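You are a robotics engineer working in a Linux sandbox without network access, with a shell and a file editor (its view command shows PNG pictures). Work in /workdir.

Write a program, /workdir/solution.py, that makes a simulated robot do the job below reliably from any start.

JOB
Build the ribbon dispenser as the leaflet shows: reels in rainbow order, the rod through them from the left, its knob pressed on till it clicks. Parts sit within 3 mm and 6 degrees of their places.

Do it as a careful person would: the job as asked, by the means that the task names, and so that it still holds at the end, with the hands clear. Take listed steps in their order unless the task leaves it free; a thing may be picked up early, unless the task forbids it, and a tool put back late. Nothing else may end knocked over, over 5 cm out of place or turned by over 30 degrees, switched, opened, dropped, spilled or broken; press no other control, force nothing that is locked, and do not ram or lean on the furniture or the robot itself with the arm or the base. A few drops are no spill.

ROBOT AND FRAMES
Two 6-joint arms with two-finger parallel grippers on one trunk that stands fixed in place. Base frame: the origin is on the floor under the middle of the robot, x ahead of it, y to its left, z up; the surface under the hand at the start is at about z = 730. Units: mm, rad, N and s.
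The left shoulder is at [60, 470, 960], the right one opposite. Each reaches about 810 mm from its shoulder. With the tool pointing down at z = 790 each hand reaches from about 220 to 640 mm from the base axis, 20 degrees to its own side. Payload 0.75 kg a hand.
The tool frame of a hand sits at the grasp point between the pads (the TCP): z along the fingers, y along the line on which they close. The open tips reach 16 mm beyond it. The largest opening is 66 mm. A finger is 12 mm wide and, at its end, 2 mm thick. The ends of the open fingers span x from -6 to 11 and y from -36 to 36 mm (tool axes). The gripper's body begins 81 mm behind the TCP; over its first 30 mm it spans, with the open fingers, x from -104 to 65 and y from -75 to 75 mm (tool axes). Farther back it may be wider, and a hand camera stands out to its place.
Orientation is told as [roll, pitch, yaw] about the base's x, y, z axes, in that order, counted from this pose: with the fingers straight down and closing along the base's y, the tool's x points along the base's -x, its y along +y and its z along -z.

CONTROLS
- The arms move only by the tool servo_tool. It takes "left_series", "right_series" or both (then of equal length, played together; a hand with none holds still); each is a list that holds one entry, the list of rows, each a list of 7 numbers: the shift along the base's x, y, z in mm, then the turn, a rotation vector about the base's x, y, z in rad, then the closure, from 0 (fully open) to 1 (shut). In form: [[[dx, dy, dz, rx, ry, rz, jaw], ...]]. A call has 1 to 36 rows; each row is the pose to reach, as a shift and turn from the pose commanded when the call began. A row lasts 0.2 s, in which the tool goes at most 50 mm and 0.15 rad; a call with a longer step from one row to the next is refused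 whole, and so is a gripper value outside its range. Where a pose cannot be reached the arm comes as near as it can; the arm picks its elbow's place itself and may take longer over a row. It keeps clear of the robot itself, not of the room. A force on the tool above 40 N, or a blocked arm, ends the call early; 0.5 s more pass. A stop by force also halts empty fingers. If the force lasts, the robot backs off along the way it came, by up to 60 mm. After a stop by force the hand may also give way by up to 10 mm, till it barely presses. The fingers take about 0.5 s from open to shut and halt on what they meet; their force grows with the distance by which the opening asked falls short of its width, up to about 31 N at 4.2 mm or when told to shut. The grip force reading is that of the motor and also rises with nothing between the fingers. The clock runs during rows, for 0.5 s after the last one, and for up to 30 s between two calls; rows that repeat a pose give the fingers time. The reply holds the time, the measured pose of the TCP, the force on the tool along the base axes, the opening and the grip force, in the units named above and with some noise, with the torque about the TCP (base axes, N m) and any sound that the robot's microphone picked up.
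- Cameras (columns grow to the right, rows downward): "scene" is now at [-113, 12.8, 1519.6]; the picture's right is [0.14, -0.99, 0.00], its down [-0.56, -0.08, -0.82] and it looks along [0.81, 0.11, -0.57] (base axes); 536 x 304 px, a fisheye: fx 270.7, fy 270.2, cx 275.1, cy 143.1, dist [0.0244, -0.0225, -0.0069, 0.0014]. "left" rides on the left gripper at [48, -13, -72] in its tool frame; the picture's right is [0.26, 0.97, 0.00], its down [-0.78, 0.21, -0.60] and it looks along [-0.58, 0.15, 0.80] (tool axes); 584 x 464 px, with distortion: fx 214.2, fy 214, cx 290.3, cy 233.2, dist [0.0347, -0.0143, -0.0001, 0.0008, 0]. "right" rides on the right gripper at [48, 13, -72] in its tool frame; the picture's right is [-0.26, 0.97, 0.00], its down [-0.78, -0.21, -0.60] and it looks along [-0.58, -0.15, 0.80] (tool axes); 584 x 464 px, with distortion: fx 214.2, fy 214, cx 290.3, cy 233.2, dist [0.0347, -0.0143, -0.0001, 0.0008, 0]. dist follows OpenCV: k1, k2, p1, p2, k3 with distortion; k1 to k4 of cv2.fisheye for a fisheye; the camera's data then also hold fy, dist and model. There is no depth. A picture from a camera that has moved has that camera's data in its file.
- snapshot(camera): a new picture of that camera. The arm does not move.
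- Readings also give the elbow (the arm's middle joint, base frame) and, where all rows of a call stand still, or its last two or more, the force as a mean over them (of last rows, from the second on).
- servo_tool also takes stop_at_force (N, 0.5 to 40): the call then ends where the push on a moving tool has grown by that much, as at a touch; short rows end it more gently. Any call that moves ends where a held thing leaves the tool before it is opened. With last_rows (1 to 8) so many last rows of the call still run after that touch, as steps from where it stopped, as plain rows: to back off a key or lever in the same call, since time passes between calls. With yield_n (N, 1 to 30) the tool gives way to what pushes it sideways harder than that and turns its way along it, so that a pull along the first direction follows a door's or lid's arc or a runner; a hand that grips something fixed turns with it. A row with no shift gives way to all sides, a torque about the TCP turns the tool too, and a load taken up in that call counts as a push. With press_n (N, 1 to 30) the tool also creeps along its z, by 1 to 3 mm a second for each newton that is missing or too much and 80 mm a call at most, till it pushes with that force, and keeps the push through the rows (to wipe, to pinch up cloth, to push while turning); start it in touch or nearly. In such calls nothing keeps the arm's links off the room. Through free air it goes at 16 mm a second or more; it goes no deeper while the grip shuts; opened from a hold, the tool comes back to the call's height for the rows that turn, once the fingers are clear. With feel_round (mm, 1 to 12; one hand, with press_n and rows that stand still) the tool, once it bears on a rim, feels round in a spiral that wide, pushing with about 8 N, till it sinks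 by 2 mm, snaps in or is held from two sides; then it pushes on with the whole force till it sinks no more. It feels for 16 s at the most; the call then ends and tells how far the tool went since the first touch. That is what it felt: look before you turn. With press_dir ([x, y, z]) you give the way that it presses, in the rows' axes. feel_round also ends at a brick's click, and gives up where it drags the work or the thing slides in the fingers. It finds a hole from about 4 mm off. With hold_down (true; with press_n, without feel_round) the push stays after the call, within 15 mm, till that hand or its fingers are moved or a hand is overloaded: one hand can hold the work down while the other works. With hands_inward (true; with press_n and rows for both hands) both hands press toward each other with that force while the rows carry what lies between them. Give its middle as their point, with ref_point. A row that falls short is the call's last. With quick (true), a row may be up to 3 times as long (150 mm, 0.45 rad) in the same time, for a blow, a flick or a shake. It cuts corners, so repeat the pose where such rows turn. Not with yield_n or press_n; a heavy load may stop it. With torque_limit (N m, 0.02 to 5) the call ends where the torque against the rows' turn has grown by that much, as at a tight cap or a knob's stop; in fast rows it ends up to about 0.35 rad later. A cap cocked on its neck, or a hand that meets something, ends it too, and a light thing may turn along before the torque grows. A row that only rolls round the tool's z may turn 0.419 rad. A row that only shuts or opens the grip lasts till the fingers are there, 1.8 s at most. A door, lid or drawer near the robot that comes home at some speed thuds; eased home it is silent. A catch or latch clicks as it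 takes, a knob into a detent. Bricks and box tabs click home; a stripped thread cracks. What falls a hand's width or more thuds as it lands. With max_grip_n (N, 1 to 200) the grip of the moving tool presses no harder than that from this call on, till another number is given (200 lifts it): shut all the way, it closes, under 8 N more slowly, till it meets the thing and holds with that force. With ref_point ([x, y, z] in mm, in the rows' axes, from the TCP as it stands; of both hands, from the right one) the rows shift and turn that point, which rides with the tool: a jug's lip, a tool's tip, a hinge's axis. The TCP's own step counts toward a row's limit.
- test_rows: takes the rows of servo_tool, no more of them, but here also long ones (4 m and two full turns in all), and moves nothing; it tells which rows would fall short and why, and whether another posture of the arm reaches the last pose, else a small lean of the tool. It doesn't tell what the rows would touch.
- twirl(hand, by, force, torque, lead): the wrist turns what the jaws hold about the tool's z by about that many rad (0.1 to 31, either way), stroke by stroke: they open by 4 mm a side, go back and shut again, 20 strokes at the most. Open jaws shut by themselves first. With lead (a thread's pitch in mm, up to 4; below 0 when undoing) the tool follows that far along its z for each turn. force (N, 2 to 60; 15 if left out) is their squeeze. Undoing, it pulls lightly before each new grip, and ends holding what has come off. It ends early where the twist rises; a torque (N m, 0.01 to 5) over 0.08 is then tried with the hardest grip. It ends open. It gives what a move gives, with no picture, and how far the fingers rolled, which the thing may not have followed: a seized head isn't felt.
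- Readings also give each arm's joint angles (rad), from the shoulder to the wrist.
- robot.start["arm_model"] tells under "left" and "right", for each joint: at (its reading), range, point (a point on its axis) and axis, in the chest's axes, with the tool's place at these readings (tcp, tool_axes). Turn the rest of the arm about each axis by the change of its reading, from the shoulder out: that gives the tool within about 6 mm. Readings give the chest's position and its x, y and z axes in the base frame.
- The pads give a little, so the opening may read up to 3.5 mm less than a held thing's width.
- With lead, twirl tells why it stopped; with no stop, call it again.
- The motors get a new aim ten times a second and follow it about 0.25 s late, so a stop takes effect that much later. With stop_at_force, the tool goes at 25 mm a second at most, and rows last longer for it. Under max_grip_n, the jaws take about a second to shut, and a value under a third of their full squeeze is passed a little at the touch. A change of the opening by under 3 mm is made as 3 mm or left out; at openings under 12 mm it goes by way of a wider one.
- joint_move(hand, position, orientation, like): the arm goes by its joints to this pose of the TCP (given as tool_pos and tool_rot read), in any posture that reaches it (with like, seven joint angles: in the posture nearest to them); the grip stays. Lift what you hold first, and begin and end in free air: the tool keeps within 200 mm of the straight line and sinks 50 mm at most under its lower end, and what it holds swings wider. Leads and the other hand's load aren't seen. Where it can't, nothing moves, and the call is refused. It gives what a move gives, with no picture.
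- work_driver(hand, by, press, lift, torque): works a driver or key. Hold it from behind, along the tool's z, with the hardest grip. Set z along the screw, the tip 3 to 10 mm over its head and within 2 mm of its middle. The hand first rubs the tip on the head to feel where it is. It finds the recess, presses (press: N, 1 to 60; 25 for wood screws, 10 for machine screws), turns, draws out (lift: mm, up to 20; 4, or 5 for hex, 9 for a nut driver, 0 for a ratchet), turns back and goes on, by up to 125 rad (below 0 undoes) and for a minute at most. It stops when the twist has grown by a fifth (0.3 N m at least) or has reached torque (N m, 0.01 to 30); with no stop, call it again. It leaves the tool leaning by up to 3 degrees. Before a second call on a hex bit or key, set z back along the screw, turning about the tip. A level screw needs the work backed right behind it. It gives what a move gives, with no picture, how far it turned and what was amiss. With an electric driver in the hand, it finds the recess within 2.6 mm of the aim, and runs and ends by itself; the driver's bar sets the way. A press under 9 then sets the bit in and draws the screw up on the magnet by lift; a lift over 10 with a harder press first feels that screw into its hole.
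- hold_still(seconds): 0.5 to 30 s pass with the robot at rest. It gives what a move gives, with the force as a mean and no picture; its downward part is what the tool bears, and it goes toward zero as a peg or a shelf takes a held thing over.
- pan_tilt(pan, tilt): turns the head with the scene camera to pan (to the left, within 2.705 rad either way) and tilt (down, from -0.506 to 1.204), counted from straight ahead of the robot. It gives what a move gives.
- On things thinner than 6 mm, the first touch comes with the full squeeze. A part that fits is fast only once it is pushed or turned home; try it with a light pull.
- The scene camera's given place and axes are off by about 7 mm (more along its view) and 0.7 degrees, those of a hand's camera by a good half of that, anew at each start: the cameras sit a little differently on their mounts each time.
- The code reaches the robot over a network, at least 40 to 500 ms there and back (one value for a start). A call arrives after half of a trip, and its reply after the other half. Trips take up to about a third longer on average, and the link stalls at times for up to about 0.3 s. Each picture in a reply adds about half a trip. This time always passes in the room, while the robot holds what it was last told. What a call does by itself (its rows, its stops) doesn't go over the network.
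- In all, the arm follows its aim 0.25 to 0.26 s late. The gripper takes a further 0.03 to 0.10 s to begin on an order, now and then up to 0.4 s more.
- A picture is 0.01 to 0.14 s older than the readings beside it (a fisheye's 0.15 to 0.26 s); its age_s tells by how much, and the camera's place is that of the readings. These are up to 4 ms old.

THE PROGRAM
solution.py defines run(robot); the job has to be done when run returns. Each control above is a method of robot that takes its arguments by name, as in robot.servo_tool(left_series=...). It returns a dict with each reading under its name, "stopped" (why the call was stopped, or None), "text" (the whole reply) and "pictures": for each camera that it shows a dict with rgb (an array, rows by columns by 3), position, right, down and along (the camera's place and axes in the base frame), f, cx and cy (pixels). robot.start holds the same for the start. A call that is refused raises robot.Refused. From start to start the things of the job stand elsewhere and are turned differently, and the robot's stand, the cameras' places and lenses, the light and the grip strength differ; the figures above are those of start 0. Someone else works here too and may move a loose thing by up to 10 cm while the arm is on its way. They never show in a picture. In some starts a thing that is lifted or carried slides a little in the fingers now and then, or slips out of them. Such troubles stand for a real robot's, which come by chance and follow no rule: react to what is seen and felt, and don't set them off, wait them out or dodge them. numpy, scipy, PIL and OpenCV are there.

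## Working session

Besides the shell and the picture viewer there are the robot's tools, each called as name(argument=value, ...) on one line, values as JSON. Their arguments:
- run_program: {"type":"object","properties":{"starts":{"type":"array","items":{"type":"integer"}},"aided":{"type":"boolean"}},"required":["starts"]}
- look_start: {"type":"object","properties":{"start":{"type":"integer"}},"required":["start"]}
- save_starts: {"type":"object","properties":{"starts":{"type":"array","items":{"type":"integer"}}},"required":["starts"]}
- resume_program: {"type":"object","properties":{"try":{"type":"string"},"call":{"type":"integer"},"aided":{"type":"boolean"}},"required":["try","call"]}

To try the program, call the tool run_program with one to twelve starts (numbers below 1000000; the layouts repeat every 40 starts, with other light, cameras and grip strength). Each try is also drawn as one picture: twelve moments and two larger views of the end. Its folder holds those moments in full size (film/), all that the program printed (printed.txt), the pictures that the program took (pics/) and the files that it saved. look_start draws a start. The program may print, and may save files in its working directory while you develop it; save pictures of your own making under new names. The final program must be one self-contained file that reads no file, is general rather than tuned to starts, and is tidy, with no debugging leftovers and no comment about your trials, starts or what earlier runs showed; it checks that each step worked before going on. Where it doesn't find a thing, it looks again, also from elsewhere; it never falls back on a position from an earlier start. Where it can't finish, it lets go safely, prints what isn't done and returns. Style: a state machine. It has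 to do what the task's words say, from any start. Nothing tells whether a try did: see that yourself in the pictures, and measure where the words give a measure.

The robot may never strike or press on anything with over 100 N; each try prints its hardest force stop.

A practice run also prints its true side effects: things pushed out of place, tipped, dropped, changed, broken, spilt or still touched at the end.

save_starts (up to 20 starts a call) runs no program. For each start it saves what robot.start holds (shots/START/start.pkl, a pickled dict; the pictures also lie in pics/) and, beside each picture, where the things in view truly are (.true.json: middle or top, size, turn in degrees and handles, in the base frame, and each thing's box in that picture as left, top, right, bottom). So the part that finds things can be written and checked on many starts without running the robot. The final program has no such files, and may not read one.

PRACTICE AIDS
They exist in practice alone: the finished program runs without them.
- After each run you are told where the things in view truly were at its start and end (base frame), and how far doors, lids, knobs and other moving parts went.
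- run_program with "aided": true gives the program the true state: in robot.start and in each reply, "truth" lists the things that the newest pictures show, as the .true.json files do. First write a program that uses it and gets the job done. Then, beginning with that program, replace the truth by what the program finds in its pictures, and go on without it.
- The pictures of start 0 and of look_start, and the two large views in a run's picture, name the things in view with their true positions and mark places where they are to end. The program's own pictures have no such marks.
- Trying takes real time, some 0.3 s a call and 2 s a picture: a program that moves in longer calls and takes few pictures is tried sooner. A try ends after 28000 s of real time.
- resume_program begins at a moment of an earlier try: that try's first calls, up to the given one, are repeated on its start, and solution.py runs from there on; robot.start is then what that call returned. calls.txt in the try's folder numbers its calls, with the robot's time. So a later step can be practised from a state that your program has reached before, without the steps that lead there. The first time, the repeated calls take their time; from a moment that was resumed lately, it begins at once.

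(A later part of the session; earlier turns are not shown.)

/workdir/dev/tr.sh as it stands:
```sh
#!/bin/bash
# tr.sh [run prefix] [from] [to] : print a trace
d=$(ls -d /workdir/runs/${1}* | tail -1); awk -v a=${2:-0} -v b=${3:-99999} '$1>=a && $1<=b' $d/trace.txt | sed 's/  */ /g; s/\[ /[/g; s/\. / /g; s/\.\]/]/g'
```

```bash
cd /workdir; ls runs | tail -20; wc -l src/*.py; dev/tr.sh 031_start10 2>/dev/null | grep -v -e colour | sed 's/ sd \[.*//' | head -120
```

```text
025_start0
026_start0
027_start0
028_start2
028_start3
028_start9
029_start1
029_start10
029_start11
029_start13
029_start15
029_start18
029_start23
029_start27
029_start39
029_start4
029_start5
029_start6
030_start10
031_start10
   96 src/a_geometry.py
  183 src/b_model.py
  285 src/c_vision.py
  168 src/d_search.py
  324 src/e_arm.py
  209 src/f_parts.py
  221 src/g_bench.py
  524 src/h_job.py
 2010 total
274 0 STATE <lambda> knob
277 683 jaw r 38 37.7
278 686 move r 9 at [-10.1 -127.4 96.4] err [2.3 0.6 0.7 0 -0.6 0.2] F [6 2 -3]
278 686 STATE back_knob knob
278 686 plan right 0.9 take [1 6 -8] cam [-1 8 6] leave [1 6 -8] cam [-1 8 6] [-0.7 -101.9 43.4] tcp [0 16.3 7.2] 0.0s
279 689 move r 11 at [-0.8 -143.6 50.6] err [0.8 -0.5 0.1 -0.2 -0.4 0.2] F [-6 -1 2]
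280 689 cam 1.10 0/1 [-0.1 0.1 -0.2 0 -0.1 -0 ] s0 0.2s
280 689 fit KNOB 23 0.46 [-0.7 -2.1 -0.2 0 -0 -0.1]
281 691 move r 5 at [-1 -126.6 49 ] err [0.7 -0.2 -1.6 0.1 -0.2 0 ] F [-4 -1 1]
282 692 move r 1 at [-1.7 -126.7 49.2] err [-0.1 -0.3 -1.4 0 0.6 -0.4] F [2 0 -4]
283 694 move r 1 at [0.3 -126.9 51.4] err [1.9 -0.5 0.8 -0 -0.3 -0.4] F [5 1 -2]
284 694 cam 1.09 0/1 [-0.1 -0.1 0.1 -0 -0.1 -0 ] s0 0.1s
285 695 move r 3 at [-1.4 -121.2 50 ] err [0.2 0.2 -0.6 -0.1 -0.2 0 ] F [-5 -2 2]
285 695 STATE press_knob knob
287 699 force 12 [array([0.6, -1.1, 1.4]), array([1.5, -2.4, -0.1])]
288 701 force 17 [array([2.6, -1 , 2.6]), array([3.3, -3.2, 0.9])]
289 703 STOPPED stopped in row 6 (right hand): the arm was blocked (hand on something outside); the commanded pose is now the measured one
289 703 stopped in row 6 (right hand): the arm was blocked (hand on something outside); the commanded pose is now the measured one
289 703 force 22 [array([2.3, -1.2, 2.6]), array([6.8, -1.8, 4.8])]
290 705 STOPPED stopped in row 6 (right hand): the arm was blocked; the commanded pose is now the measured one
290 705 stopped in row 6 (right hand): the arm was blocked; the commanded pose is now the measured one
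290 705 force 27 [array([1.1, -4.4, 3.9]), array([7.3, 3 , 9 ])]
291 706 STOPPED stopped in row 6 (left hand): the arm was blocked (hand on something outside); the commanded pose is now the measured one
291 706 stopped in row 6 (left hand): the arm was blocked (hand on something outside); the commanded pose is now the measured one
291 706 force 32 [array([1.6, -4.6, 4.8]), array([8.3, 3.3, 10.3])]
292 708 STOPPED stopped in row 6 (left hand): the arm was blocked (hand on something outside); the commanded pose is now the measured one
292 708 stopped in row 6 (left hand): the arm was blocked (hand on something outside); the commanded pose is now the measured one
292 708 force 37 [array([1.7, -4.6, 5.1]), array([8.9, 4.2, 10.9])]
293 710 STATE centre_rod knob
294 711 move l 3 at [-0.1 123.6 53 ] err [-0.7 -0.4 -2.8 -0.2 0.2 0.1] F [5 -3 -4]
295 713 move r 3 at [4.6 -126.3 55.2] err [-2.2 -1.5 -5.3 -0.3 0.6 -0.3] F [5 2 -2]
297 714 cam 1.12 0/1 [0 0.6 -0.2 -0 -0 -0 ] s0 0.2s
298 716 move l 2 at [-2.3 123 51.3] err [0.3 -0.4 1.5 -0.2 -0.2 0 ] F [-1 2 2]
299 717 move l 1 at [-2.8 123.8 50.5] err [-0.2 0.4 0.7 0.1 -0.1 -0 ] F [-5 2 1]
300 718 move l 3 at [-3.1 119.2 49.6] err [-0.5 0.8 -0.2 0.2 0.1 0 ] F [-4 2 2]
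301 719 move l 1 at [-2.5 118.9 50.4] err [0.1 0.5 0.6 0.2 0 0 ] F [-5 2 1]
302 721 move l 6 at [-2 143.4 50.4] err [0.6 0 0.6 -0.2 -0 0.3] F [6 -3 -4]
304 722 cam 1.03 0/1 [0.1 0.1 0.1 -0 -0 -0 ] s0 0.1s
305 724 move r 3 at [-0.5 -122.8 51.2] err [1.1 0.3 0.6 0.3 -0.1 -0.3] F [0 0 1]
306 725 move r 1 at [-0.9 -123.5 50.5] err [0.7 -0.3 -0 0.1 0 -0.3] F [3 1 -1]
307 726 move r 3 at [-2.8 -117.4 50.5] err [-1.2 0.7 -0 0 0.3 -0.1] F [-4 -3 2]
308 728 move r 1 at [-2.1 -118.1 50.8] err [-0.5 -0 0.2 0.1 -0.1 0.1] F [-3 0 -2]
309 730 move r 6 at [-0.3 -142.9 52 ] err [1.3 0.2 1.4 0.2 -0.4 -0.2] F [5 2 -3]
309 730 STATE check knob
310 730 cam 1.00 0/1 [0.1 0.1 -0.1 0 -0 0 ] s0 0.1s
310 730 fit KNOB 2 0.04 [-0.2 -1.2 -1 0.3 -0 -0.1]
310 730 inspect knob False [0 0 0]
310 730 PRINT the knob is not seen to sit as it should
310 730 PRINT the knob has to be done again
310 730 STATE recover knob
312 734 move l 8 at [-10.5 170.3 77.6] err [-0.1 0.6 -1.5 0.2 0.3 0.3] F [6 -3 -3]
312 734 STATE find knob
314 745 move l 47 at [-218.5 463.5 253 ] err [-0 0.2 -0.3 -0.1 -0.2 0.4] F [2 -1 0]
315 752 move r 30 at [-81.8 -68.9 97 ] err [0.8 0.4 2 0.2 -0.3 0 ] F [0 0 1]
316 752 cam 1.28 0/1 [0.1 0.2 0 -0.1 0.1 -0 ] s0 0.2s
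316 752 fit KNOB 11 0.31 [-0.1 -1.7 0.1 -0.2 0.1 2.7]
316 752 fit KNOB 14 0.38 [-0.4 -1.4 0 -0.2 0.1 5.8]
316 752 fit KNOB 7 0.21 [-0.1 -0.6 0.1 0.8 -0 0.3]
316 752 fit KNOB 5 0.14 [0.3 -0.6 0.6 0.7 -0 0.5]
316 752 fit KNOB 6 0.11 [1 0.3 -0.3 0.5 0 -1.2]
316 752 STATE prepare knob
316 752 plan right 1.8 take [0 5 -9] cam [0 9 5] leave [2 5 -8] cam [-1 9 5] [-0.7 -82.9 43.4] tcp [0 -17.8 10 ] 0.1s
316 752 plan right 0.9 take [2 -1 -10] cam [-4 -9 0] leave [0 0 -10] cam [0 -10 0] [-130 -230.6 11 ] tcp [0 -6.4 13 ] 0.5s
316 752 plan right 1.4 take [1 5 -9] cam [-1 9 5] leave [2 5 -8] cam [-1 9 5] [-0.7 -82.9 43.4] tcp [0 -17.8 10 ] 0.1s
316 752 plan right 1.1 take [0 5 -9] cam [0 9 5] leave [2 5 -8] cam [-1 9 5] [-0.7 -82.9 43.4] tcp [0 -16.8 8.2] 0.1s
316 752 plan right 0.9 take [2 -1 -10] cam [-4 -9 0] leave [1 0 -10] cam [0 -10 0] [-150 0 11] tcp [0 -6.4 13 ] 0.4s
316 752 plan right 1.0 take [0 5 -9] cam [0 9 5] leave [2 5 -8] cam [-1 9 5] [-0.7 -82.9 43.4] tcp [0 -16.8 8.2] 0.1s
316 752 plan right 1.0 take [0 5 -9] cam [0 9 5] leave [2 5 -8] cam [-1 9 5] [-0.7 -82.9 43.4] tcp [0 -16.8 8.2] 0.1s
316 752 plan right 1.1 take [0 5 -9] cam [0 9 5] leave [2 5 -8] cam [-1 9 5] [-0.7 -82.9 43.4] tcp [0 -16.8 8.2] 0.1s
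316 752 plan right 1.0 take [0 5 -9] cam [0 9 5] leave [2 5 -8] cam [-1 9 5] [-0.7 -82.9 43.4] tcp [0 -16.8 8.2] 0.1s
316 752 plan right 1.0 take [0 5 -9] cam [0 9 5] leave [2 5 -8] cam [-1 9 5] [-0.7 -82.9 43.4] tcp [0 -16.8 8.2] 0.1s
316 752 plan right 1.2 take [0 5 -9] cam [0 9 5] leave [2 5 -8] cam [-1 9 5] [-0.7 -82.9 43.4] tcp [0 -16.8 8.2] 0.1s
316 752 plan right 1.0 take [0 5 -9] cam [0 9 5] leave [2 5 -8] cam [-1 9 5] [-0.7 -82.9 43.4] tcp [0 -16.8 8.2] 0.1s
316 752 plan right 1.0 take [0 5 -9] cam [0 9 5] leave [2 5 -8] cam [-1 9 5] [-0.7 -82.9 43.4] tcp [0 -16.8 8.2] 0.1s
316 752 plan right 1.6 take [0 5 -9] cam [0 9 5] leave [2 5 -8] cam [-1 9 5] [-0.7 -82.9 43.4] tcp [0 -16.8 8.2] 0.1s
316 752 plan right 1.0 take [0 5 -9] cam [0 9 5] leave [2 5 -8] cam [-1 9 5] [-0.7 -82.9 43.4] tcp [0 -16.8 8.2] 0.1s
316 752 plan right 1.0 take [0 5 -9] cam [0 9 5] leave [2 5 -8] cam [-1 9 5] [-0.7 -82.9 43.4] tcp [0 -16.8 8.2] 0.1s
316 752 STATE take knob
317 767 move r 18 at [-72.9 -142.9 72.4] err [0.3 -0.4 0.4 -0.2 0.2 -0 ] F [4 4 -1]
318 767 cam 1.15 0/1 [0.1 0.1 0.1 -0.1 0.1 -0.1] s0 0.2s
318 767 fit KNOB 3 0.06 [-0.9 0.1 -0 0.1 -0 -0.2]
318 767 PRINT the knob is not where it was
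318 767 STATE recover knob
319 769 STATE find knob
320 774 move r 16 at [-113.8 -129.8 111.9] err [0.7 -0.3 -0.4 -0 0 0.1] F [-1 -1 1]
321 774 cam 1.24 0/1 [0.4 0.3 0.4 -0 0.1 -0 ] s1 0.2s
321 774 fit KNOB 11 0.24 [0.1 0.6 -0 -0.1 -0.1 -3.5]
321 774 fit KNOB 9 0.19 [-0.3 -0.8 0 -0.1 -0.1 0.6]
321 774 fit KNOB 9 0.20 [-1.1 -0.7 -0 -0 -0 4.5]
321 774 fit KNOB 12 0.24 [-1.6 0.5 0 0 0 3.5]
321 774 fit KNOB 9 0.25 [1.7 -1.7 0.1 0 0 1.5]
321 774 fit KNOB 12 0.28 [-0.2 -2 0.1 -0.1 -0 -0.3]
321 774 fit KNOB 3 0.08 [-0.9 -0.9 -0.1 0.1 -0 -0.5]
321 774 fit KNOB 6 0.13 [-1 0.4 -0.5 -0.1 0 -0.8]
321 774 fit KNOB 11 0.22 [0.4 -0 0.1 0.4 -0 -0.8]
322 778 move r 15 at [-98 -194.3 112.7] err [-0.1 0.2 0.4 0.2 -0 -0.2] F [5 4 -2]
323 778 cam 1.15 0/1 [-0 0.1 0.3 0 0.1 -0 ] s0 0.2s
323 778 fit KNOB 5 0.13 [2.5 0.1 0 -0 -0 1.8]
323 778 fit KNOB 7 0.19 [-2.1 -0.1 -0 -0 0 1.9]
323 778 fit KNOB 4 0.11 [-0.8 1.8 -0 0 0 2.6]
323 778 fit KNOB 6 0.16 [-0.8 0.2 -0 0 -0.1 3.1]
323 778 fit KNOB 7 0.18 [1 -2.9 0 -0 0 -2.9]
323 778 fit KNOB 7 0.18 [-1.5 -1.1 -0 0.1 0 1.6]
323 778 fit KNOB 4 0.08 [-0.2 -0.7 -0.3 0.2 -0.1 0.2]
323 778 fit KNOB 5 0.12 [-5.3 1.1 -3.5 0.7 -0 -1.4]
323 778 fit KNOB 10 0.25 [-0.5 1 0.6 -0.2 0 0.7]
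324 787 move r 26 at [-59.5 -90.6 112.5] err [0.4 -0.2 0.2 0.2 -0.2 0.1] F [-1 -2 1]
325 787 cam 1.22 0/1 [0.1 0.1 -0.1 -0 0 0 ] s0 0.2s
325 787 fit KNOB 14 0.34 [-0.5 1.7 0 0.2 0 -5.1]
325 787 fit KNOB 10 0.28 [0.9 2.1 -0 -0 -0 0.9]
325 787 fit KNOB 12 0.34 [-0 -1.9 0 0 0.2 0.5]
325 787 fit KNOB 15 0.37 [-0.4 1 0 0.2 -0.1 2.6]
325 787 fit KNOB 11 0.23 [0.1 1.4 -0 -0.1 0 0 ]
325 787 fit KNOB 11 0.23 [0.2 1.4 -0 -0.1 0 0 ]
325 787 fit KNOB 6 0.11 [-0.2 -0.1 0.6 -0.4 0.2 1.2]
325 787 fit KNOB 0 0.00 [0 0 0 -0 0 -0]
325 787 fit KNOB 10 0.26 [-0.5 0.9 -1 0.6 -0 -0.9]
325 787 STATE prepare knob
325 787 plan right 1.4 take [0 -5 -9] cam [-3 -8 5] leave [2 5 -8] cam [-1 9 5] [-0.7 -82.9 43.4] tcp [0 -17.8 10 ] 0.1s
325 787 STATE take knob
```

```bash
cd /workdir; cat src/h_job.py
```

```text
# ---------------------------------------------------------------- the job

SURVEY_VIEWS = ((0.0, 0.6, 270), (1.3, 0.6, 210), (0.0, 1.0, 240), (-1.2, 0.5, 200), (-2.2, 0.35, 190), (0.3, 0.25, 200))
HEAD_POSES = ((0.0, 0.75), (0.3, 0.65), (-0.3, 0.65), (0.0, 1.0))
REGRASP_COST = 1.5
MOST_SETBACKS = 10
KNOB_FORCES = (12, 17, 22, 27, 32, 37)
CHEEK_SEAT = BASE_TOP - TAB_DEPTH


def camera_toward_robot(tool):
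    """A preference for poses whose camera sees the work from the front."""
    return 0.5 * (1 + tool[0, 0])


def camera_at_left(tool):
    return 0.5 * (1 - tool[1, 0])


def offsets_round(step, way):
    """Shifts to try across a way: none at first, then a ring of them."""
    first = unit(np.cross(way, X))
    angles = np.array([0, 3, 1.5, 4.5, 0.75, 3.75, 2.25, 5.25]) * np.pi / 3
    ring = step * (np.outer(np.cos(angles), first) + np.outer(np.sin(angles), np.cross(way, first)))
    return np.vstack([np.zeros((2, 3)), ring])


class Task:
    """A line of the leaflet: a part, its place on the base, and the state that puts it there."""

    def __init__(self, part, place, state, arms, grasps=None, **manner):
        self.part, self.place, self.state, self.arms = part, pose(place), state, arms
        self.grasps, self.manner = grasps or part.kind.grasps, {"preference": camera_toward_robot, **manner}
        self.done, self.setbacks = False, 0


class Job:
    """The state machine: each state does one thing, checks it, and returns the next state."""

    def __init__(self, robot):
        self.robot = robot
        self.bench = Bench(robot)
        self.head_poses = list(HEAD_POSES)
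        self.scene = robot.start["pictures"]["scene"]
        self.tasks, self.inspected, self.homes = [], False, {}
        self.task = self.part = self.plan = self.arm = self.delivery = self.clear = self.view = None

    def run(self, state=None):
        state = state or self.find_kit
        while state:
            state = self.step(state)

    def step(self, state):
        try:
            return state()
        except (Interrupted, self.robot.Refused) as trouble:
            print(trouble)
            if state == self.finish:
                return self.report
            if self.task is None:
                return self.turn_head
            self.task.setbacks += 1
            return self.recover if self.task.setbacks <= 2 * MOST_SETBACKS else self.finish

    # ------------------------------------------------------------ getting to know the table

    def find_kit(self):
        board, match = find_board(View(self.scene), self.bench.resting())
        if match < 0.45:
            return self.turn_head
        for arm in self.bench.arms:
            arm.place_board(board)
        return self.survey

    def turn_head(self):
        if not self.head_poses:
            print("the kit is not to be made out")
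            return self.finish
        pan, tilt = self.head_poses.pop(0)
        self.robot.pan_tilt(pan=pan, tilt=tilt)
        self.robot.hold_still(seconds=0.5)
        self.scene = self.robot.snapshot(camera="scene")["pictures"]["scene"]
        return self.find_kit

    def survey(self):
        """Calibrates each arm with views of the kit, in which it also tells the reels apart and looks for the rail."""
        bench, views = self.bench, []
        for arm in (bench.right, bench.left):
            target = np.clip(carry(arm.root, (400, -arm.side * 290, 0)), (-70, -220, 0), (30, 260, 0))
            seen = []
            for heading, tilt, distance in SURVEY_VIEWS:
                bench.travel(arm, bench.viewpoint(arm, target, distance, -arm.side * heading, tilt))
                seen += [view for view in [bench.look(arm)] if view.located]
            if len(seen) < 3:
                raise Interrupted(f"the {arm.name} camera does not make out the kit")
            views += seen
        bench.refine_base(views)
        bench.sort_reels(views)
        any(bench.spot(bench.rail, view) for view in views)
        self.tasks = self.leaflet()
        return self.choose

    def leaflet(self):
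        bench = self.bench
        cheeks = [Task(cheek, (0, side * CHEEK_Y, CHEEK_SEAT), self.seat_cheek, bench.arms, FACE_GRASPS)
                  for cheek, side in zip(bench.cheeks, SIGNS)]
        reels = [Task(reel, (0, (2.5 - i) * POCKET_PITCH, REEL_REST), self.lay_reel, bench.arms, heights=(0, 2, 4, 6, 8))
                 for i, reel in enumerate(bench.reels)]
        return cheeks + reels + [
            Task(bench.rod, (0, ROD_END, ROD_HEIGHT), self.thread_rod, [bench.left], preference=camera_at_left,
                 lead=np.outer(np.linspace(0, SHAFT_LENGTH + 13, 4), Y)),
            Task(bench.knob, (0, -ROD_END, ROD_HEIGHT), self.offer_knob, [bench.right], END_GRASPS, preference=None),
            Task(bench.rail, (0, 0, CHEEK_SEAT + CHEEK_TOP + 5), self.fit_rail, bench.arms)]

    def choose(self):
        """Picks the leaflet's next line. The work so far is inspected before the rod and the rail, and at the end."""
        task = next((task for task in self.tasks if not task.done), None)
        if not self.inspected and (task is None or task.part in (self.bench.rod, self.bench.rail)):
            return self.inspect
        if task is None or task.setbacks > MOST_SETBACKS:
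            return self.finish
        self.task, self.part = task, task.part
        return self.find if self.part.pose is None or task.setbacks else self.prepare

    def inspect(self):
        """Measures the parts that were placed. One that is off is done again, unless a later one locks it in."""
        bench = self.bench
        views = []
        for arm, tool in bench.over_the_base():
            arm.opening = FULL_OPENING
            bench.travel(arm, tool)
            views.append(bench.look(arm))
        bench.refine_base(views)
        locked = [part for holder, parts in ((bench.rod, bench.cheeks + bench.reels), (bench.knob, [bench.rod]))
                  if holder.pose is not None and bench.on_axis(holder, holder.pose) for part in parts]
        for task in self.tasks:
            if task.done and not self.seen_in_place(task, views) and task.part not in locked:
                task.done = False
                task.setbacks += 1
        self.inspected = True
        return self.choose

    def in_place(self, task):
        shift, angle = misfit(task.part, task.part.pose, self.bench.base @ task.place)
        return shift <= 2.5 and angle <= 5 and (task.part is not self.bench.knob or self.clicked())

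    def seen_in_place(self, task, views):
        there = self.bench.refit(task.part, views, (1.5, 1.5, 1.5), (2, 2, 2)) and self.in_place(task)
        say('inspect', task.part.name, there, difference(task.part.pose, self.bench.base @ task.place)[:3])
        if not there:
            print(f"the {task.part.name} is not seen to sit as it should")
        return there

    # ------------------------------------------------------------ fetching a part

    def find(self):
        """Looks for the part from one place after another."""
        bench, part = self.bench, self.part
        near = np.array([-100.0, 0, 0]) if part.pose is None else carry(part.pose, part.shape.corners).mean(0)
        likely = [frame for frame in [part.pose, bench.base @ self.task.place, *part.stands] if frame is not None]
        part.pose = None
        for arm, tool in bench.lookouts(near):
            arm.opening = FULL_OPENING
            bench.travel(arm, tool)
            if bench.spot(part, bench.look(arm), likely):
                return self.prepare
        print(f"the {part.name} is nowhere to be seen")
        return self.finish

    def stations(self):
        """The part's place in the dispenser, and the free spots where it can be set down."""
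        bench, task, part = self.bench, self.task, self.part
        obstacles = bench.obstacles(part)
        return (Station(part, bench.base @ task.place, obstacles, **task.manner),
                [Station(part, place, obstacles, task.manner["preference"]) for place in bench.free_places(part)])

    def prepare(self):
        """Plans to carry the part to its place, or to a free spot first where it has to be taken anew."""
        bench, task, part = self.bench, self.task, self.part
        task.done = self.in_place(task)
        if task.done:
            return self.choose
        if part is bench.knob and bench.on_axis(part, part.pose):
            return self.back_rod
        target, rests = self.stations()
        source = Station(part, part.pose, target.obstacles, target.preference)
        self.plan, self.delivery = plan_carry(source, target, task.arms, task.grasps), task.state
        bound = self.plan.cost - REGRASP_COST
        for rest in rests if bound > 1 and not bench.on_axis(part, part.pose) else []:
            second = plan_carry(rest, target, task.arms, task.grasps, bound)
            first = plan_carry(source, rest, bench.arms, part.kind.grasps, bound - second.cost)
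            if first.arm is not None:
                self.plan, self.delivery, bound = first, self.set_down, first.cost + second.cost - 0.3
        if self.plan.arm is None:
            raise Interrupted(f"no grasp is found for the {part.name}")
        self.arm, self.inspected = self.plan.arm, False
        return self.take

    def take(self):
        """Shuts a hand on the part, after seeing it from above and again between the fingers."""
        bench, arm, part, grasp = self.bench, self.arm, self.part, self.plan.grasp
        part.pose, arm.opening = self.plan.start, grasp.opening
        bench.travel(arm, part.pose @ grasp.pose @ pose(-50 * Z))
        if not bench.refit(part, [bench.look(arm)]):
            raise Interrupted(f"the {part.name} is not where it was")
        bench.reach(arm, part.pose @ grasp.pose, 1.5)
        if not bench.refit(part, [bench.look(arm)], (1, 1, 0.3)):
            raise Interrupted(f"the {part.name} is not between the fingers")
        arm.set_opening(0)
        if not arm.grips(grasp):
            raise Interrupted(f"the fingers missed the {part.name}")
        bench.note_grip(part, grasp, bench.look(arm, free=False))
        if part is bench.rod and bench.on_axis(part, part.pose):
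            return self.push_rod
        self.clear = shifted(arm.load(), 35 * Z)
        arm.move(arm.holding(self.clear), pace=8, free=False)
        return self.review_grip

    def review_grip(self):
        """Keeps to the plan if the part sits in the fingers as it was meant to; else finds where it can still go."""
        bench, arm, part = self.bench, self.arm, self.part
        bench.watch_grip(bench.look(arm))
        giving_up = self.task.setbacks > MOST_SETBACKS
        if giving_up or self.plan.upset_by(part.grip):
            target, rests = self.stations()
            choices = [(self.task.state, target)] * (self.delivery != self.set_down and not giving_up)
            grip = inverse(part.grip)
            for self.delivery, station in choices + [(self.set_down, rest) for rest in rests]:
                end = station.best(station.options(arm, grip), grip, part.grasp)[1]
                if end is not None:
                    self.plan.end, self.plan.grip = end, part.grip
                    break
            else:
                self.plan.end, self.plan.grip = bench.lowered(part, arm.load()), part.grip
        return self.delivery

    def approach(self, offset):
        """Carries the part to an offset from its end pose and looks again at it and the base; gives that pose."""
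        bench, arm, base = self.bench, self.arm, self.bench.base
        self.clear = shifted(self.plan.end, offset)
        bench.travel(arm, arm.holding(self.clear))
        self.view = bench.look(arm)
        if self.delivery != self.set_down:
            bench.refine_base([self.view])
            self.plan.end = bench.base @ inverse(base) @ self.plan.end
        self.confirm_grip(self.view)
        return self.plan.end

    def confirm_grip(self, view):
        self.bench.watch_grip(view)
        if self.plan.upset_by(self.part.grip):
            raise Interrupted(f"the {self.part.name} has slid in the fingers")

    def release(self):
        bench, arm, part = self.bench, self.arm, self.part
        bench.unload()
        part.pose, part.grip, arm.held = self.plan.end, None, None
        arm.set_opening(part.grasp.opening)
        arm.move(arm.tool() @ pose(-50 * Z), pace=8, free=False)
        return self.check

    def check(self):
        """Sees whether the part has stayed where it was left."""
        bench, task, part = self.bench, self.task, self.part
        views = [bench.look(self.arm)]
        if self.delivery == self.set_down:
            if not bench.refit(part, views, (1.5, 1.5, 1.5), (2, 2, 2)):
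                raise Interrupted(f"the {part.name} is not where it was set down")
            return self.choose
        part.pose = pose((bench.base @ task.place)[:3, 3], part.pose[:3, :3])
        task.done = self.seen_in_place(task, views)
        if not task.done:
            raise Interrupted(f"the {part.name} has to be done again")
        return self.choose

    # ------------------------------------------------------------ putting each kind of part in its place

    def set_down(self):
        arm, end = self.arm, self.approach(25 * Z)
        self.bench.reach(arm, arm.holding(shifted(end, 4 * Z)), 1.5)
        self.bench.watch_grip(self.bench.look(arm))
        arm.press(end[:3, 3], (arm.holding(end), -Z, 4))
        return self.release

    def seat_cheek(self):
        """Dips a corner of the tab into the slot, slides it against two walls, and rights the cheek going down."""
        bench, arm, end = self.bench, self.arm, self.approach(30 * Z)
        sides = np.array([1, np.sign(end[1, 3]), 1])
        top = shifted(end, TAB_DEPTH * Z)
        corner = top[:3, 3] - sides * (18, 5, 0)

        def stage(shift, inward, backward, force=(0, 0, 0), rows=0):
            leaning = turned_about(top, corner, np.radians([inward * sides[1], -backward, 0]))
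            return arm.holding(shifted(leaning, sides * shift)), sides * force, rows

        arm.move(stage((3, 2, 5), 6, 6)[0], pace=5)
        bench.watch_grip(bench.look(arm))
        bench.reach(arm, stage((3, 2, 2.5), 6, 6)[0], 1.2, 4)
        arm.press(corner, stage((3, 2, -1), 6, 6, (0, 0, -1.5), 3), stage((3, -1, -1.5), 6, 6, (0, -3, -1.5), 5),
                  stage((3, 0, -3), 4, 6, (0, -1, -1), 3), stage((-1, 0, -3), 1, 6, (-1.5, 0, -1), 5),
                  stage((-1, 0, -6), 0, 3, (-1.5, 0, -2), 3), stage((0, 0, -TAB_DEPTH), 0, 0, (0, 0, -3), 5))
        if bench.watch_grip(bench.look(arm, free=False))[2, 3] > end[2, 3] + 2.5:
            raise Interrupted("the cheek has not gone into its slot")
        return self.release

    def lay_reel(self):
        bench, arm, end = self.bench, self.arm, self.approach(32 * Z)
        bench.reach(arm, arm.holding(pose(np.r_[end[:2, 3], REEL_REST + 16.5], end[:3, :3])), 1.0, 6)
        arm.move(arm.holding(end), pace=4, free=False)
        if bench.watch_grip(bench.look(arm, free=False))[2, 3] > max(end[2, 3], REEL_REST + 5) + 3:
            raise Interrupted(f"the {self.part.name} has not gone into its pocket")
        return self.release

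    def threaded(self, depth, beside=0.0):
        """The rod through the left bore, aimed at or beside the right one, its tip so far past the left cheek's face."""
        far, near = (carry(cheek.pose, BORE_HEIGHT * Z) for cheek in self.bench.cheeks)
        axis, axes = unit(near - far - beside), self.plan.end[:3, :3]
        return pose(near + (SHAFT_LENGTH + 5 - depth) * axis, turn(np.cross(axes[:, 1], axis)) @ axes)

    def depth(self):
        return self.threaded(0)[1, 3] - self.arm.load()[1, 3]

    def thread_rod(self):
        self.approach((SHAFT_LENGTH + 13) * Y)
        return self.push_rod

    def enter(self, aim, mouths, depth, in_sight=True):
        """Tries poses at an opening's mouth in turn, till a light push takes the held part in to a depth."""
        for mouth in mouths:
            for _ in range(4):
                short, beside = aim.go(shifted(mouth, -9 * aim.way), shifted(mouth, -3.5 * aim.way))
                if beside < 0.8:
                    break
            more = np.clip(short, 0, 4)
            if aim.go(shifted(mouth, (depth + more) * aim.way))[0] - more < 3:
                return
            aim.go(shifted(mouth, -9 * aim.way))
            view = self.bench.look(self.arm, free=in_sight)
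            if in_sight:
                self.confirm_grip(view)
        raise Interrupted(f"the {self.part.name} does not go in")

    def push_rod(self):
        """Finds the left bore with the tip, pushes the rod through the reels, and finds the right bore."""
        aim = Aim(self.arm, -Y, -SHAFT_LENGTH * Y)
        home = SHAFT_LENGTH + CHEEK_Y + 5.6 - ROD_END
        if self.depth() < 6:
            self.enter(aim, [shifted(self.threaded(0), shift) for shift in offsets_round(1.5, Y)], 10)
        for depth in np.linspace(25, 2 * CHEEK_Y - 15, 8):
            if depth > self.depth() and aim.go(self.threaded(depth))[0] > 6:
                raise Interrupted("the rod has met a reel")
        if self.depth() < 2 * CHEEK_Y + 6:
            self.enter(aim, [self.threaded(2 * CHEEK_Y, shift) for shift in offsets_round(2.2, Y)], 10, in_sight=False)
        for _ in range(3):
            more = home - self.depth()
            if abs(more) > 0.7 and aim.go(self.threaded(home + np.clip(more / 4, -2, 2)))[0] > 6:
                raise Interrupted("the rod has not gone through the right cheek")
        return self.release

    def offer_knob(self):
        """Brings the knob to the rod's end and measures where that is."""
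        self.approach((0, -30, 28))
        self.bench.refit(self.bench.rod, [self.view], (0.7, 2, 0.4), (0.2, 0.2, 0.3))
        return self.back_rod

    def back(self, arm, part, length):
        """Sets a hand's shut fingertips behind the rod's head or the knob; gives the tool pose for its final place."""
        bench = self.bench
        end = pose(carry(bench.base, (0, arm.side * (ROD_END + length), ROD_HEIGHT)), turn((arm.side < 0) * np.pi * Z))
        station = Station(part, end, bench.obstacles(bench.rod, bench.knob))
        plan = plan_carry(station, station, [arm], BACKING_POSES)
        if plan.arm is None:
            raise Interrupted(f"the end of the {part.name} cannot be reached")
        home, outward, arm.opening = plan.end @ plan.grasp.pose, arm.side * Y, 0
        bench.travel(arm, shifted(home, 25 * outward), alone=arm is bench.left)
        if not bench.refit(part, [bench.look(arm)], (0.5, 2, 0.4), (0.2, 0.2, 0.3)):
            raise Interrupted(f"the end of the {part.name} is not where it was")
        proud = max((part.pose - bench.base)[:3, 3] @ outward - ROD_END, 0)
        bench.reach(arm, shifted(home, (5 + proud) * outward), 1.0, 6)
        bench.look(arm)
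        bench.reach(arm, shifted(home, proud * outward * (part is bench.knob)), 0.8, 3)
        return home

    def back_rod(self):
        bench, rod = self.bench, self.bench.rod
        self.homes[bench.left] = self.back(bench.left, rod, HEAD_LENGTH)
        rod.pose = shifted(rod.pose, min(bench.base[1, 3] + ROD_END - rod.pose[1, 3], 0) * Y)
        return self.back_knob if bench.knob.grip is None else self.set_knob

    def set_knob(self):
        """Feels the knob onto the rod's tip, pushes it as far as it goes easily, and lets go."""
        bench, arm = self.bench, self.arm
        tip = pose(carry(bench.rod.pose, -SHAFT_LENGTH * Y), self.plan.end[:3, :3])
        self.clear = shifted(tip, -15 * Y)
        bench.left.heard = bench.right.heard = ""
        bench.reach(arm, arm.holding(self.clear), 1.5, 6)
        self.confirm_grip(bench.look(arm))
        self.enter(Aim(arm, Y, np.zeros(3)), [shifted(tip, shift) for shift in offsets_round(1.5, Y)], 8)
        self.squeeze((5, 4))
        self.plan.end = shifted(tip, (arm.load() - tip)[1, 3] * Y)
        self.release()
        return self.back_knob

    def back_knob(self):
        self.homes[self.bench.right] = self.back(self.bench.right, self.bench.knob, KNOB_LENGTH)
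        return self.press_knob

    def squeeze(self, *stages):
        """Both hands push toward each other along the rod. Each stage is a force and a number of rows."""
        drive({arm: arm.pressing(arm.tool()[:3, 3], [(arm.tool(), force * np.array([0, -arm.side, -0.08]), rows)
                                                     for force, rows in stages]) for arm in self.bench.arms})

    def clicked(self):
        return any(sound in arm.heard for sound in ("snap", "click") for arm in self.bench.arms)

    def press_knob(self):
        """Presses the knob on between both hands' fingertips, briefly and harder each time, till it clicks."""
        bench = self.bench
        self.squeeze((5, 4))
        for force in KNOB_FORCES:
            if self.clicked():
                break
            try:
                self.squeeze((force, 3), (force, 1), (5, 2))
            except Interrupted as stop:
                say(stop)
            say('force', force, [difference(a.tool(), self.homes[a])[:3] for a in bench.arms])
        bench.unload()
        return self.centre_rod

    def centre_rod(self):
        """Each hand in turn nudges its end of the rod to its place, should it stand out too far."""
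        bench = self.bench
        for arm in bench.arms:
            arm.move(shifted(arm.tool(), 10 * arm.side * Y), pace=5, free=False)
        for arm in bench.arms:
            arm.get_in_step()
            bench.look(arm)
            bench.reach(arm, shifted(self.homes[arm], 5 * arm.side * Y), 1.0, 6)
            bench.reach(arm, self.homes[arm], 0.8, 3)
            arm.move(shifted(self.homes[arm], 25 * arm.side * Y), pace=6)
        bench.rod.pose = pose(carry(bench.base, (0, ROD_END, ROD_HEIGHT)), bench.rod.pose[:3, :3])
        self.arm, self.delivery = bench.right, self.task.state
        return self.check

    def fit_rail(self):
        """Lowers the rail onto the pegs, one end a little ahead of the other, and presses it level."""
        bench, arm = self.bench, self.arm
        end = self.approach(25 * Z)
        bench.reach(arm, arm.holding(shifted(end, 18 * Z)), 1.5, 6)
        view = bench.look(arm)
        bench.watch_grip(view)
        for cheek in bench.cheeks:
            bench.refit(cheek, [view], (0.3, 0.3, 0.1), (0.3, 0.2, 0.2))
        first, second = sorted((carry(cheek.pose, PEG_TIP * Z) for cheek in bench.cheeks),
                               key=lambda peg: -peg @ arm.tool()[:3, 0])
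        way = unit((second - first) * [1, 1, 0])
        axes = turn(np.cross(end[:3, 1] * np.sign(end[:3, 1] @ way), way)) @ end[:3, :3]
        beside = offsets_round(1.0, Z)[self.task.setbacks % 10]

        def over(share, height):
            """The tilted rail with its lower hole so high over the first peg, and shifted by a share toward the second."""
            middle = first + CHEEK_Y * way + share * (second - first - 2 * CHEEK_Y * way) * [1, 1, 0] + beside
            return pose(middle + (7 + height) * Z, turn(2 / CHEEK_Y * np.cross(way, Z)) @ axes)

        aim = Aim(arm, -Z, CHEEK_Y * Y, -CHEEK_Y * Y)
        for _ in range(5):
            if aim.go(over(0.3, 10), over(0.3, 4))[1] < 0.7:
                break
        aim.go(over(0.3, -1), over(0.7, -3), over(0.7, -8))
        arm.press(end[:3, 3], (arm.holding(pose(np.r_[over(0.5, 0)[:2, 3], end[2, 3]], axes)), -3 * Z, 5))
        shift, angle = misfit(bench.rail, bench.watch_grip(bench.look(arm, free=False)), end)
        if shift > 2.5 or angle > 2:
            raise Interrupted("the rail has not gone onto both pegs")
        return self.release

    # ------------------------------------------------------------ trouble, and the end

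    def recover(self):
        """Backs the empty hands out, and goes on according to whether the part is still held."""
        bench = self.bench
        for arm in bench.working:
            if arm.held is not None and not arm.grips():
                arm.held.pose, arm.held.grip, arm.held = arm.load(), None, None
        bench.unload()
        for arm in bench.working:
            if arm.held is None and bench.room(arm, arm.angles) < 20:
                if arm.opening > 0 or arm is self.arm:
                    arm.set_opening(max(arm.opening, min(arm.width + 14, FULL_OPENING)))
                arm.move(arm.tool() @ pose(-40 * Z), pace=8, free=False)
        if self.part.grip is not None:
            return self.withdraw
        return self.choose if self.task.done or self.task.setbacks > MOST_SETBACKS else self.find

    def withdraw(self):
        """Draws the held part back the way it went in."""
        bench, arm, part = self.bench, self.arm, self.part
        if part is bench.rod and bench.on_axis(part, arm.load()):
            aim = Aim(arm, Y, -SHAFT_LENGTH * Y)
            for depth in np.linspace(self.depth(), -16, int(self.depth() / 20) + 3)[1:]:
                aim.go(self.threaded(depth))
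        else:
            arm.move(arm.holding(self.clear), pace=6, free=False)
        return self.review_grip

    def finish(self):
        """Lets go of what is still held and puts the hands away."""
        for arm in list(self.bench.working):
            if arm.held is not None:
                arm.held.grip, arm.held = None, None
                arm.set_opening(min(arm.width + 14, FULL_OPENING))
                arm.move(arm.tool() @ pose(-40 * Z), pace=8, free=False)
            self.bench.park(arm)
        return self.report

    def report(self):
        missing = [task.part.name for task in self.tasks if not task.done] if self.tasks else ["the whole dispenser"]
        print("not done: " + ", ".join(missing) if missing else "the dispenser is built")


def run(robot):
    Job(robot).run()
```

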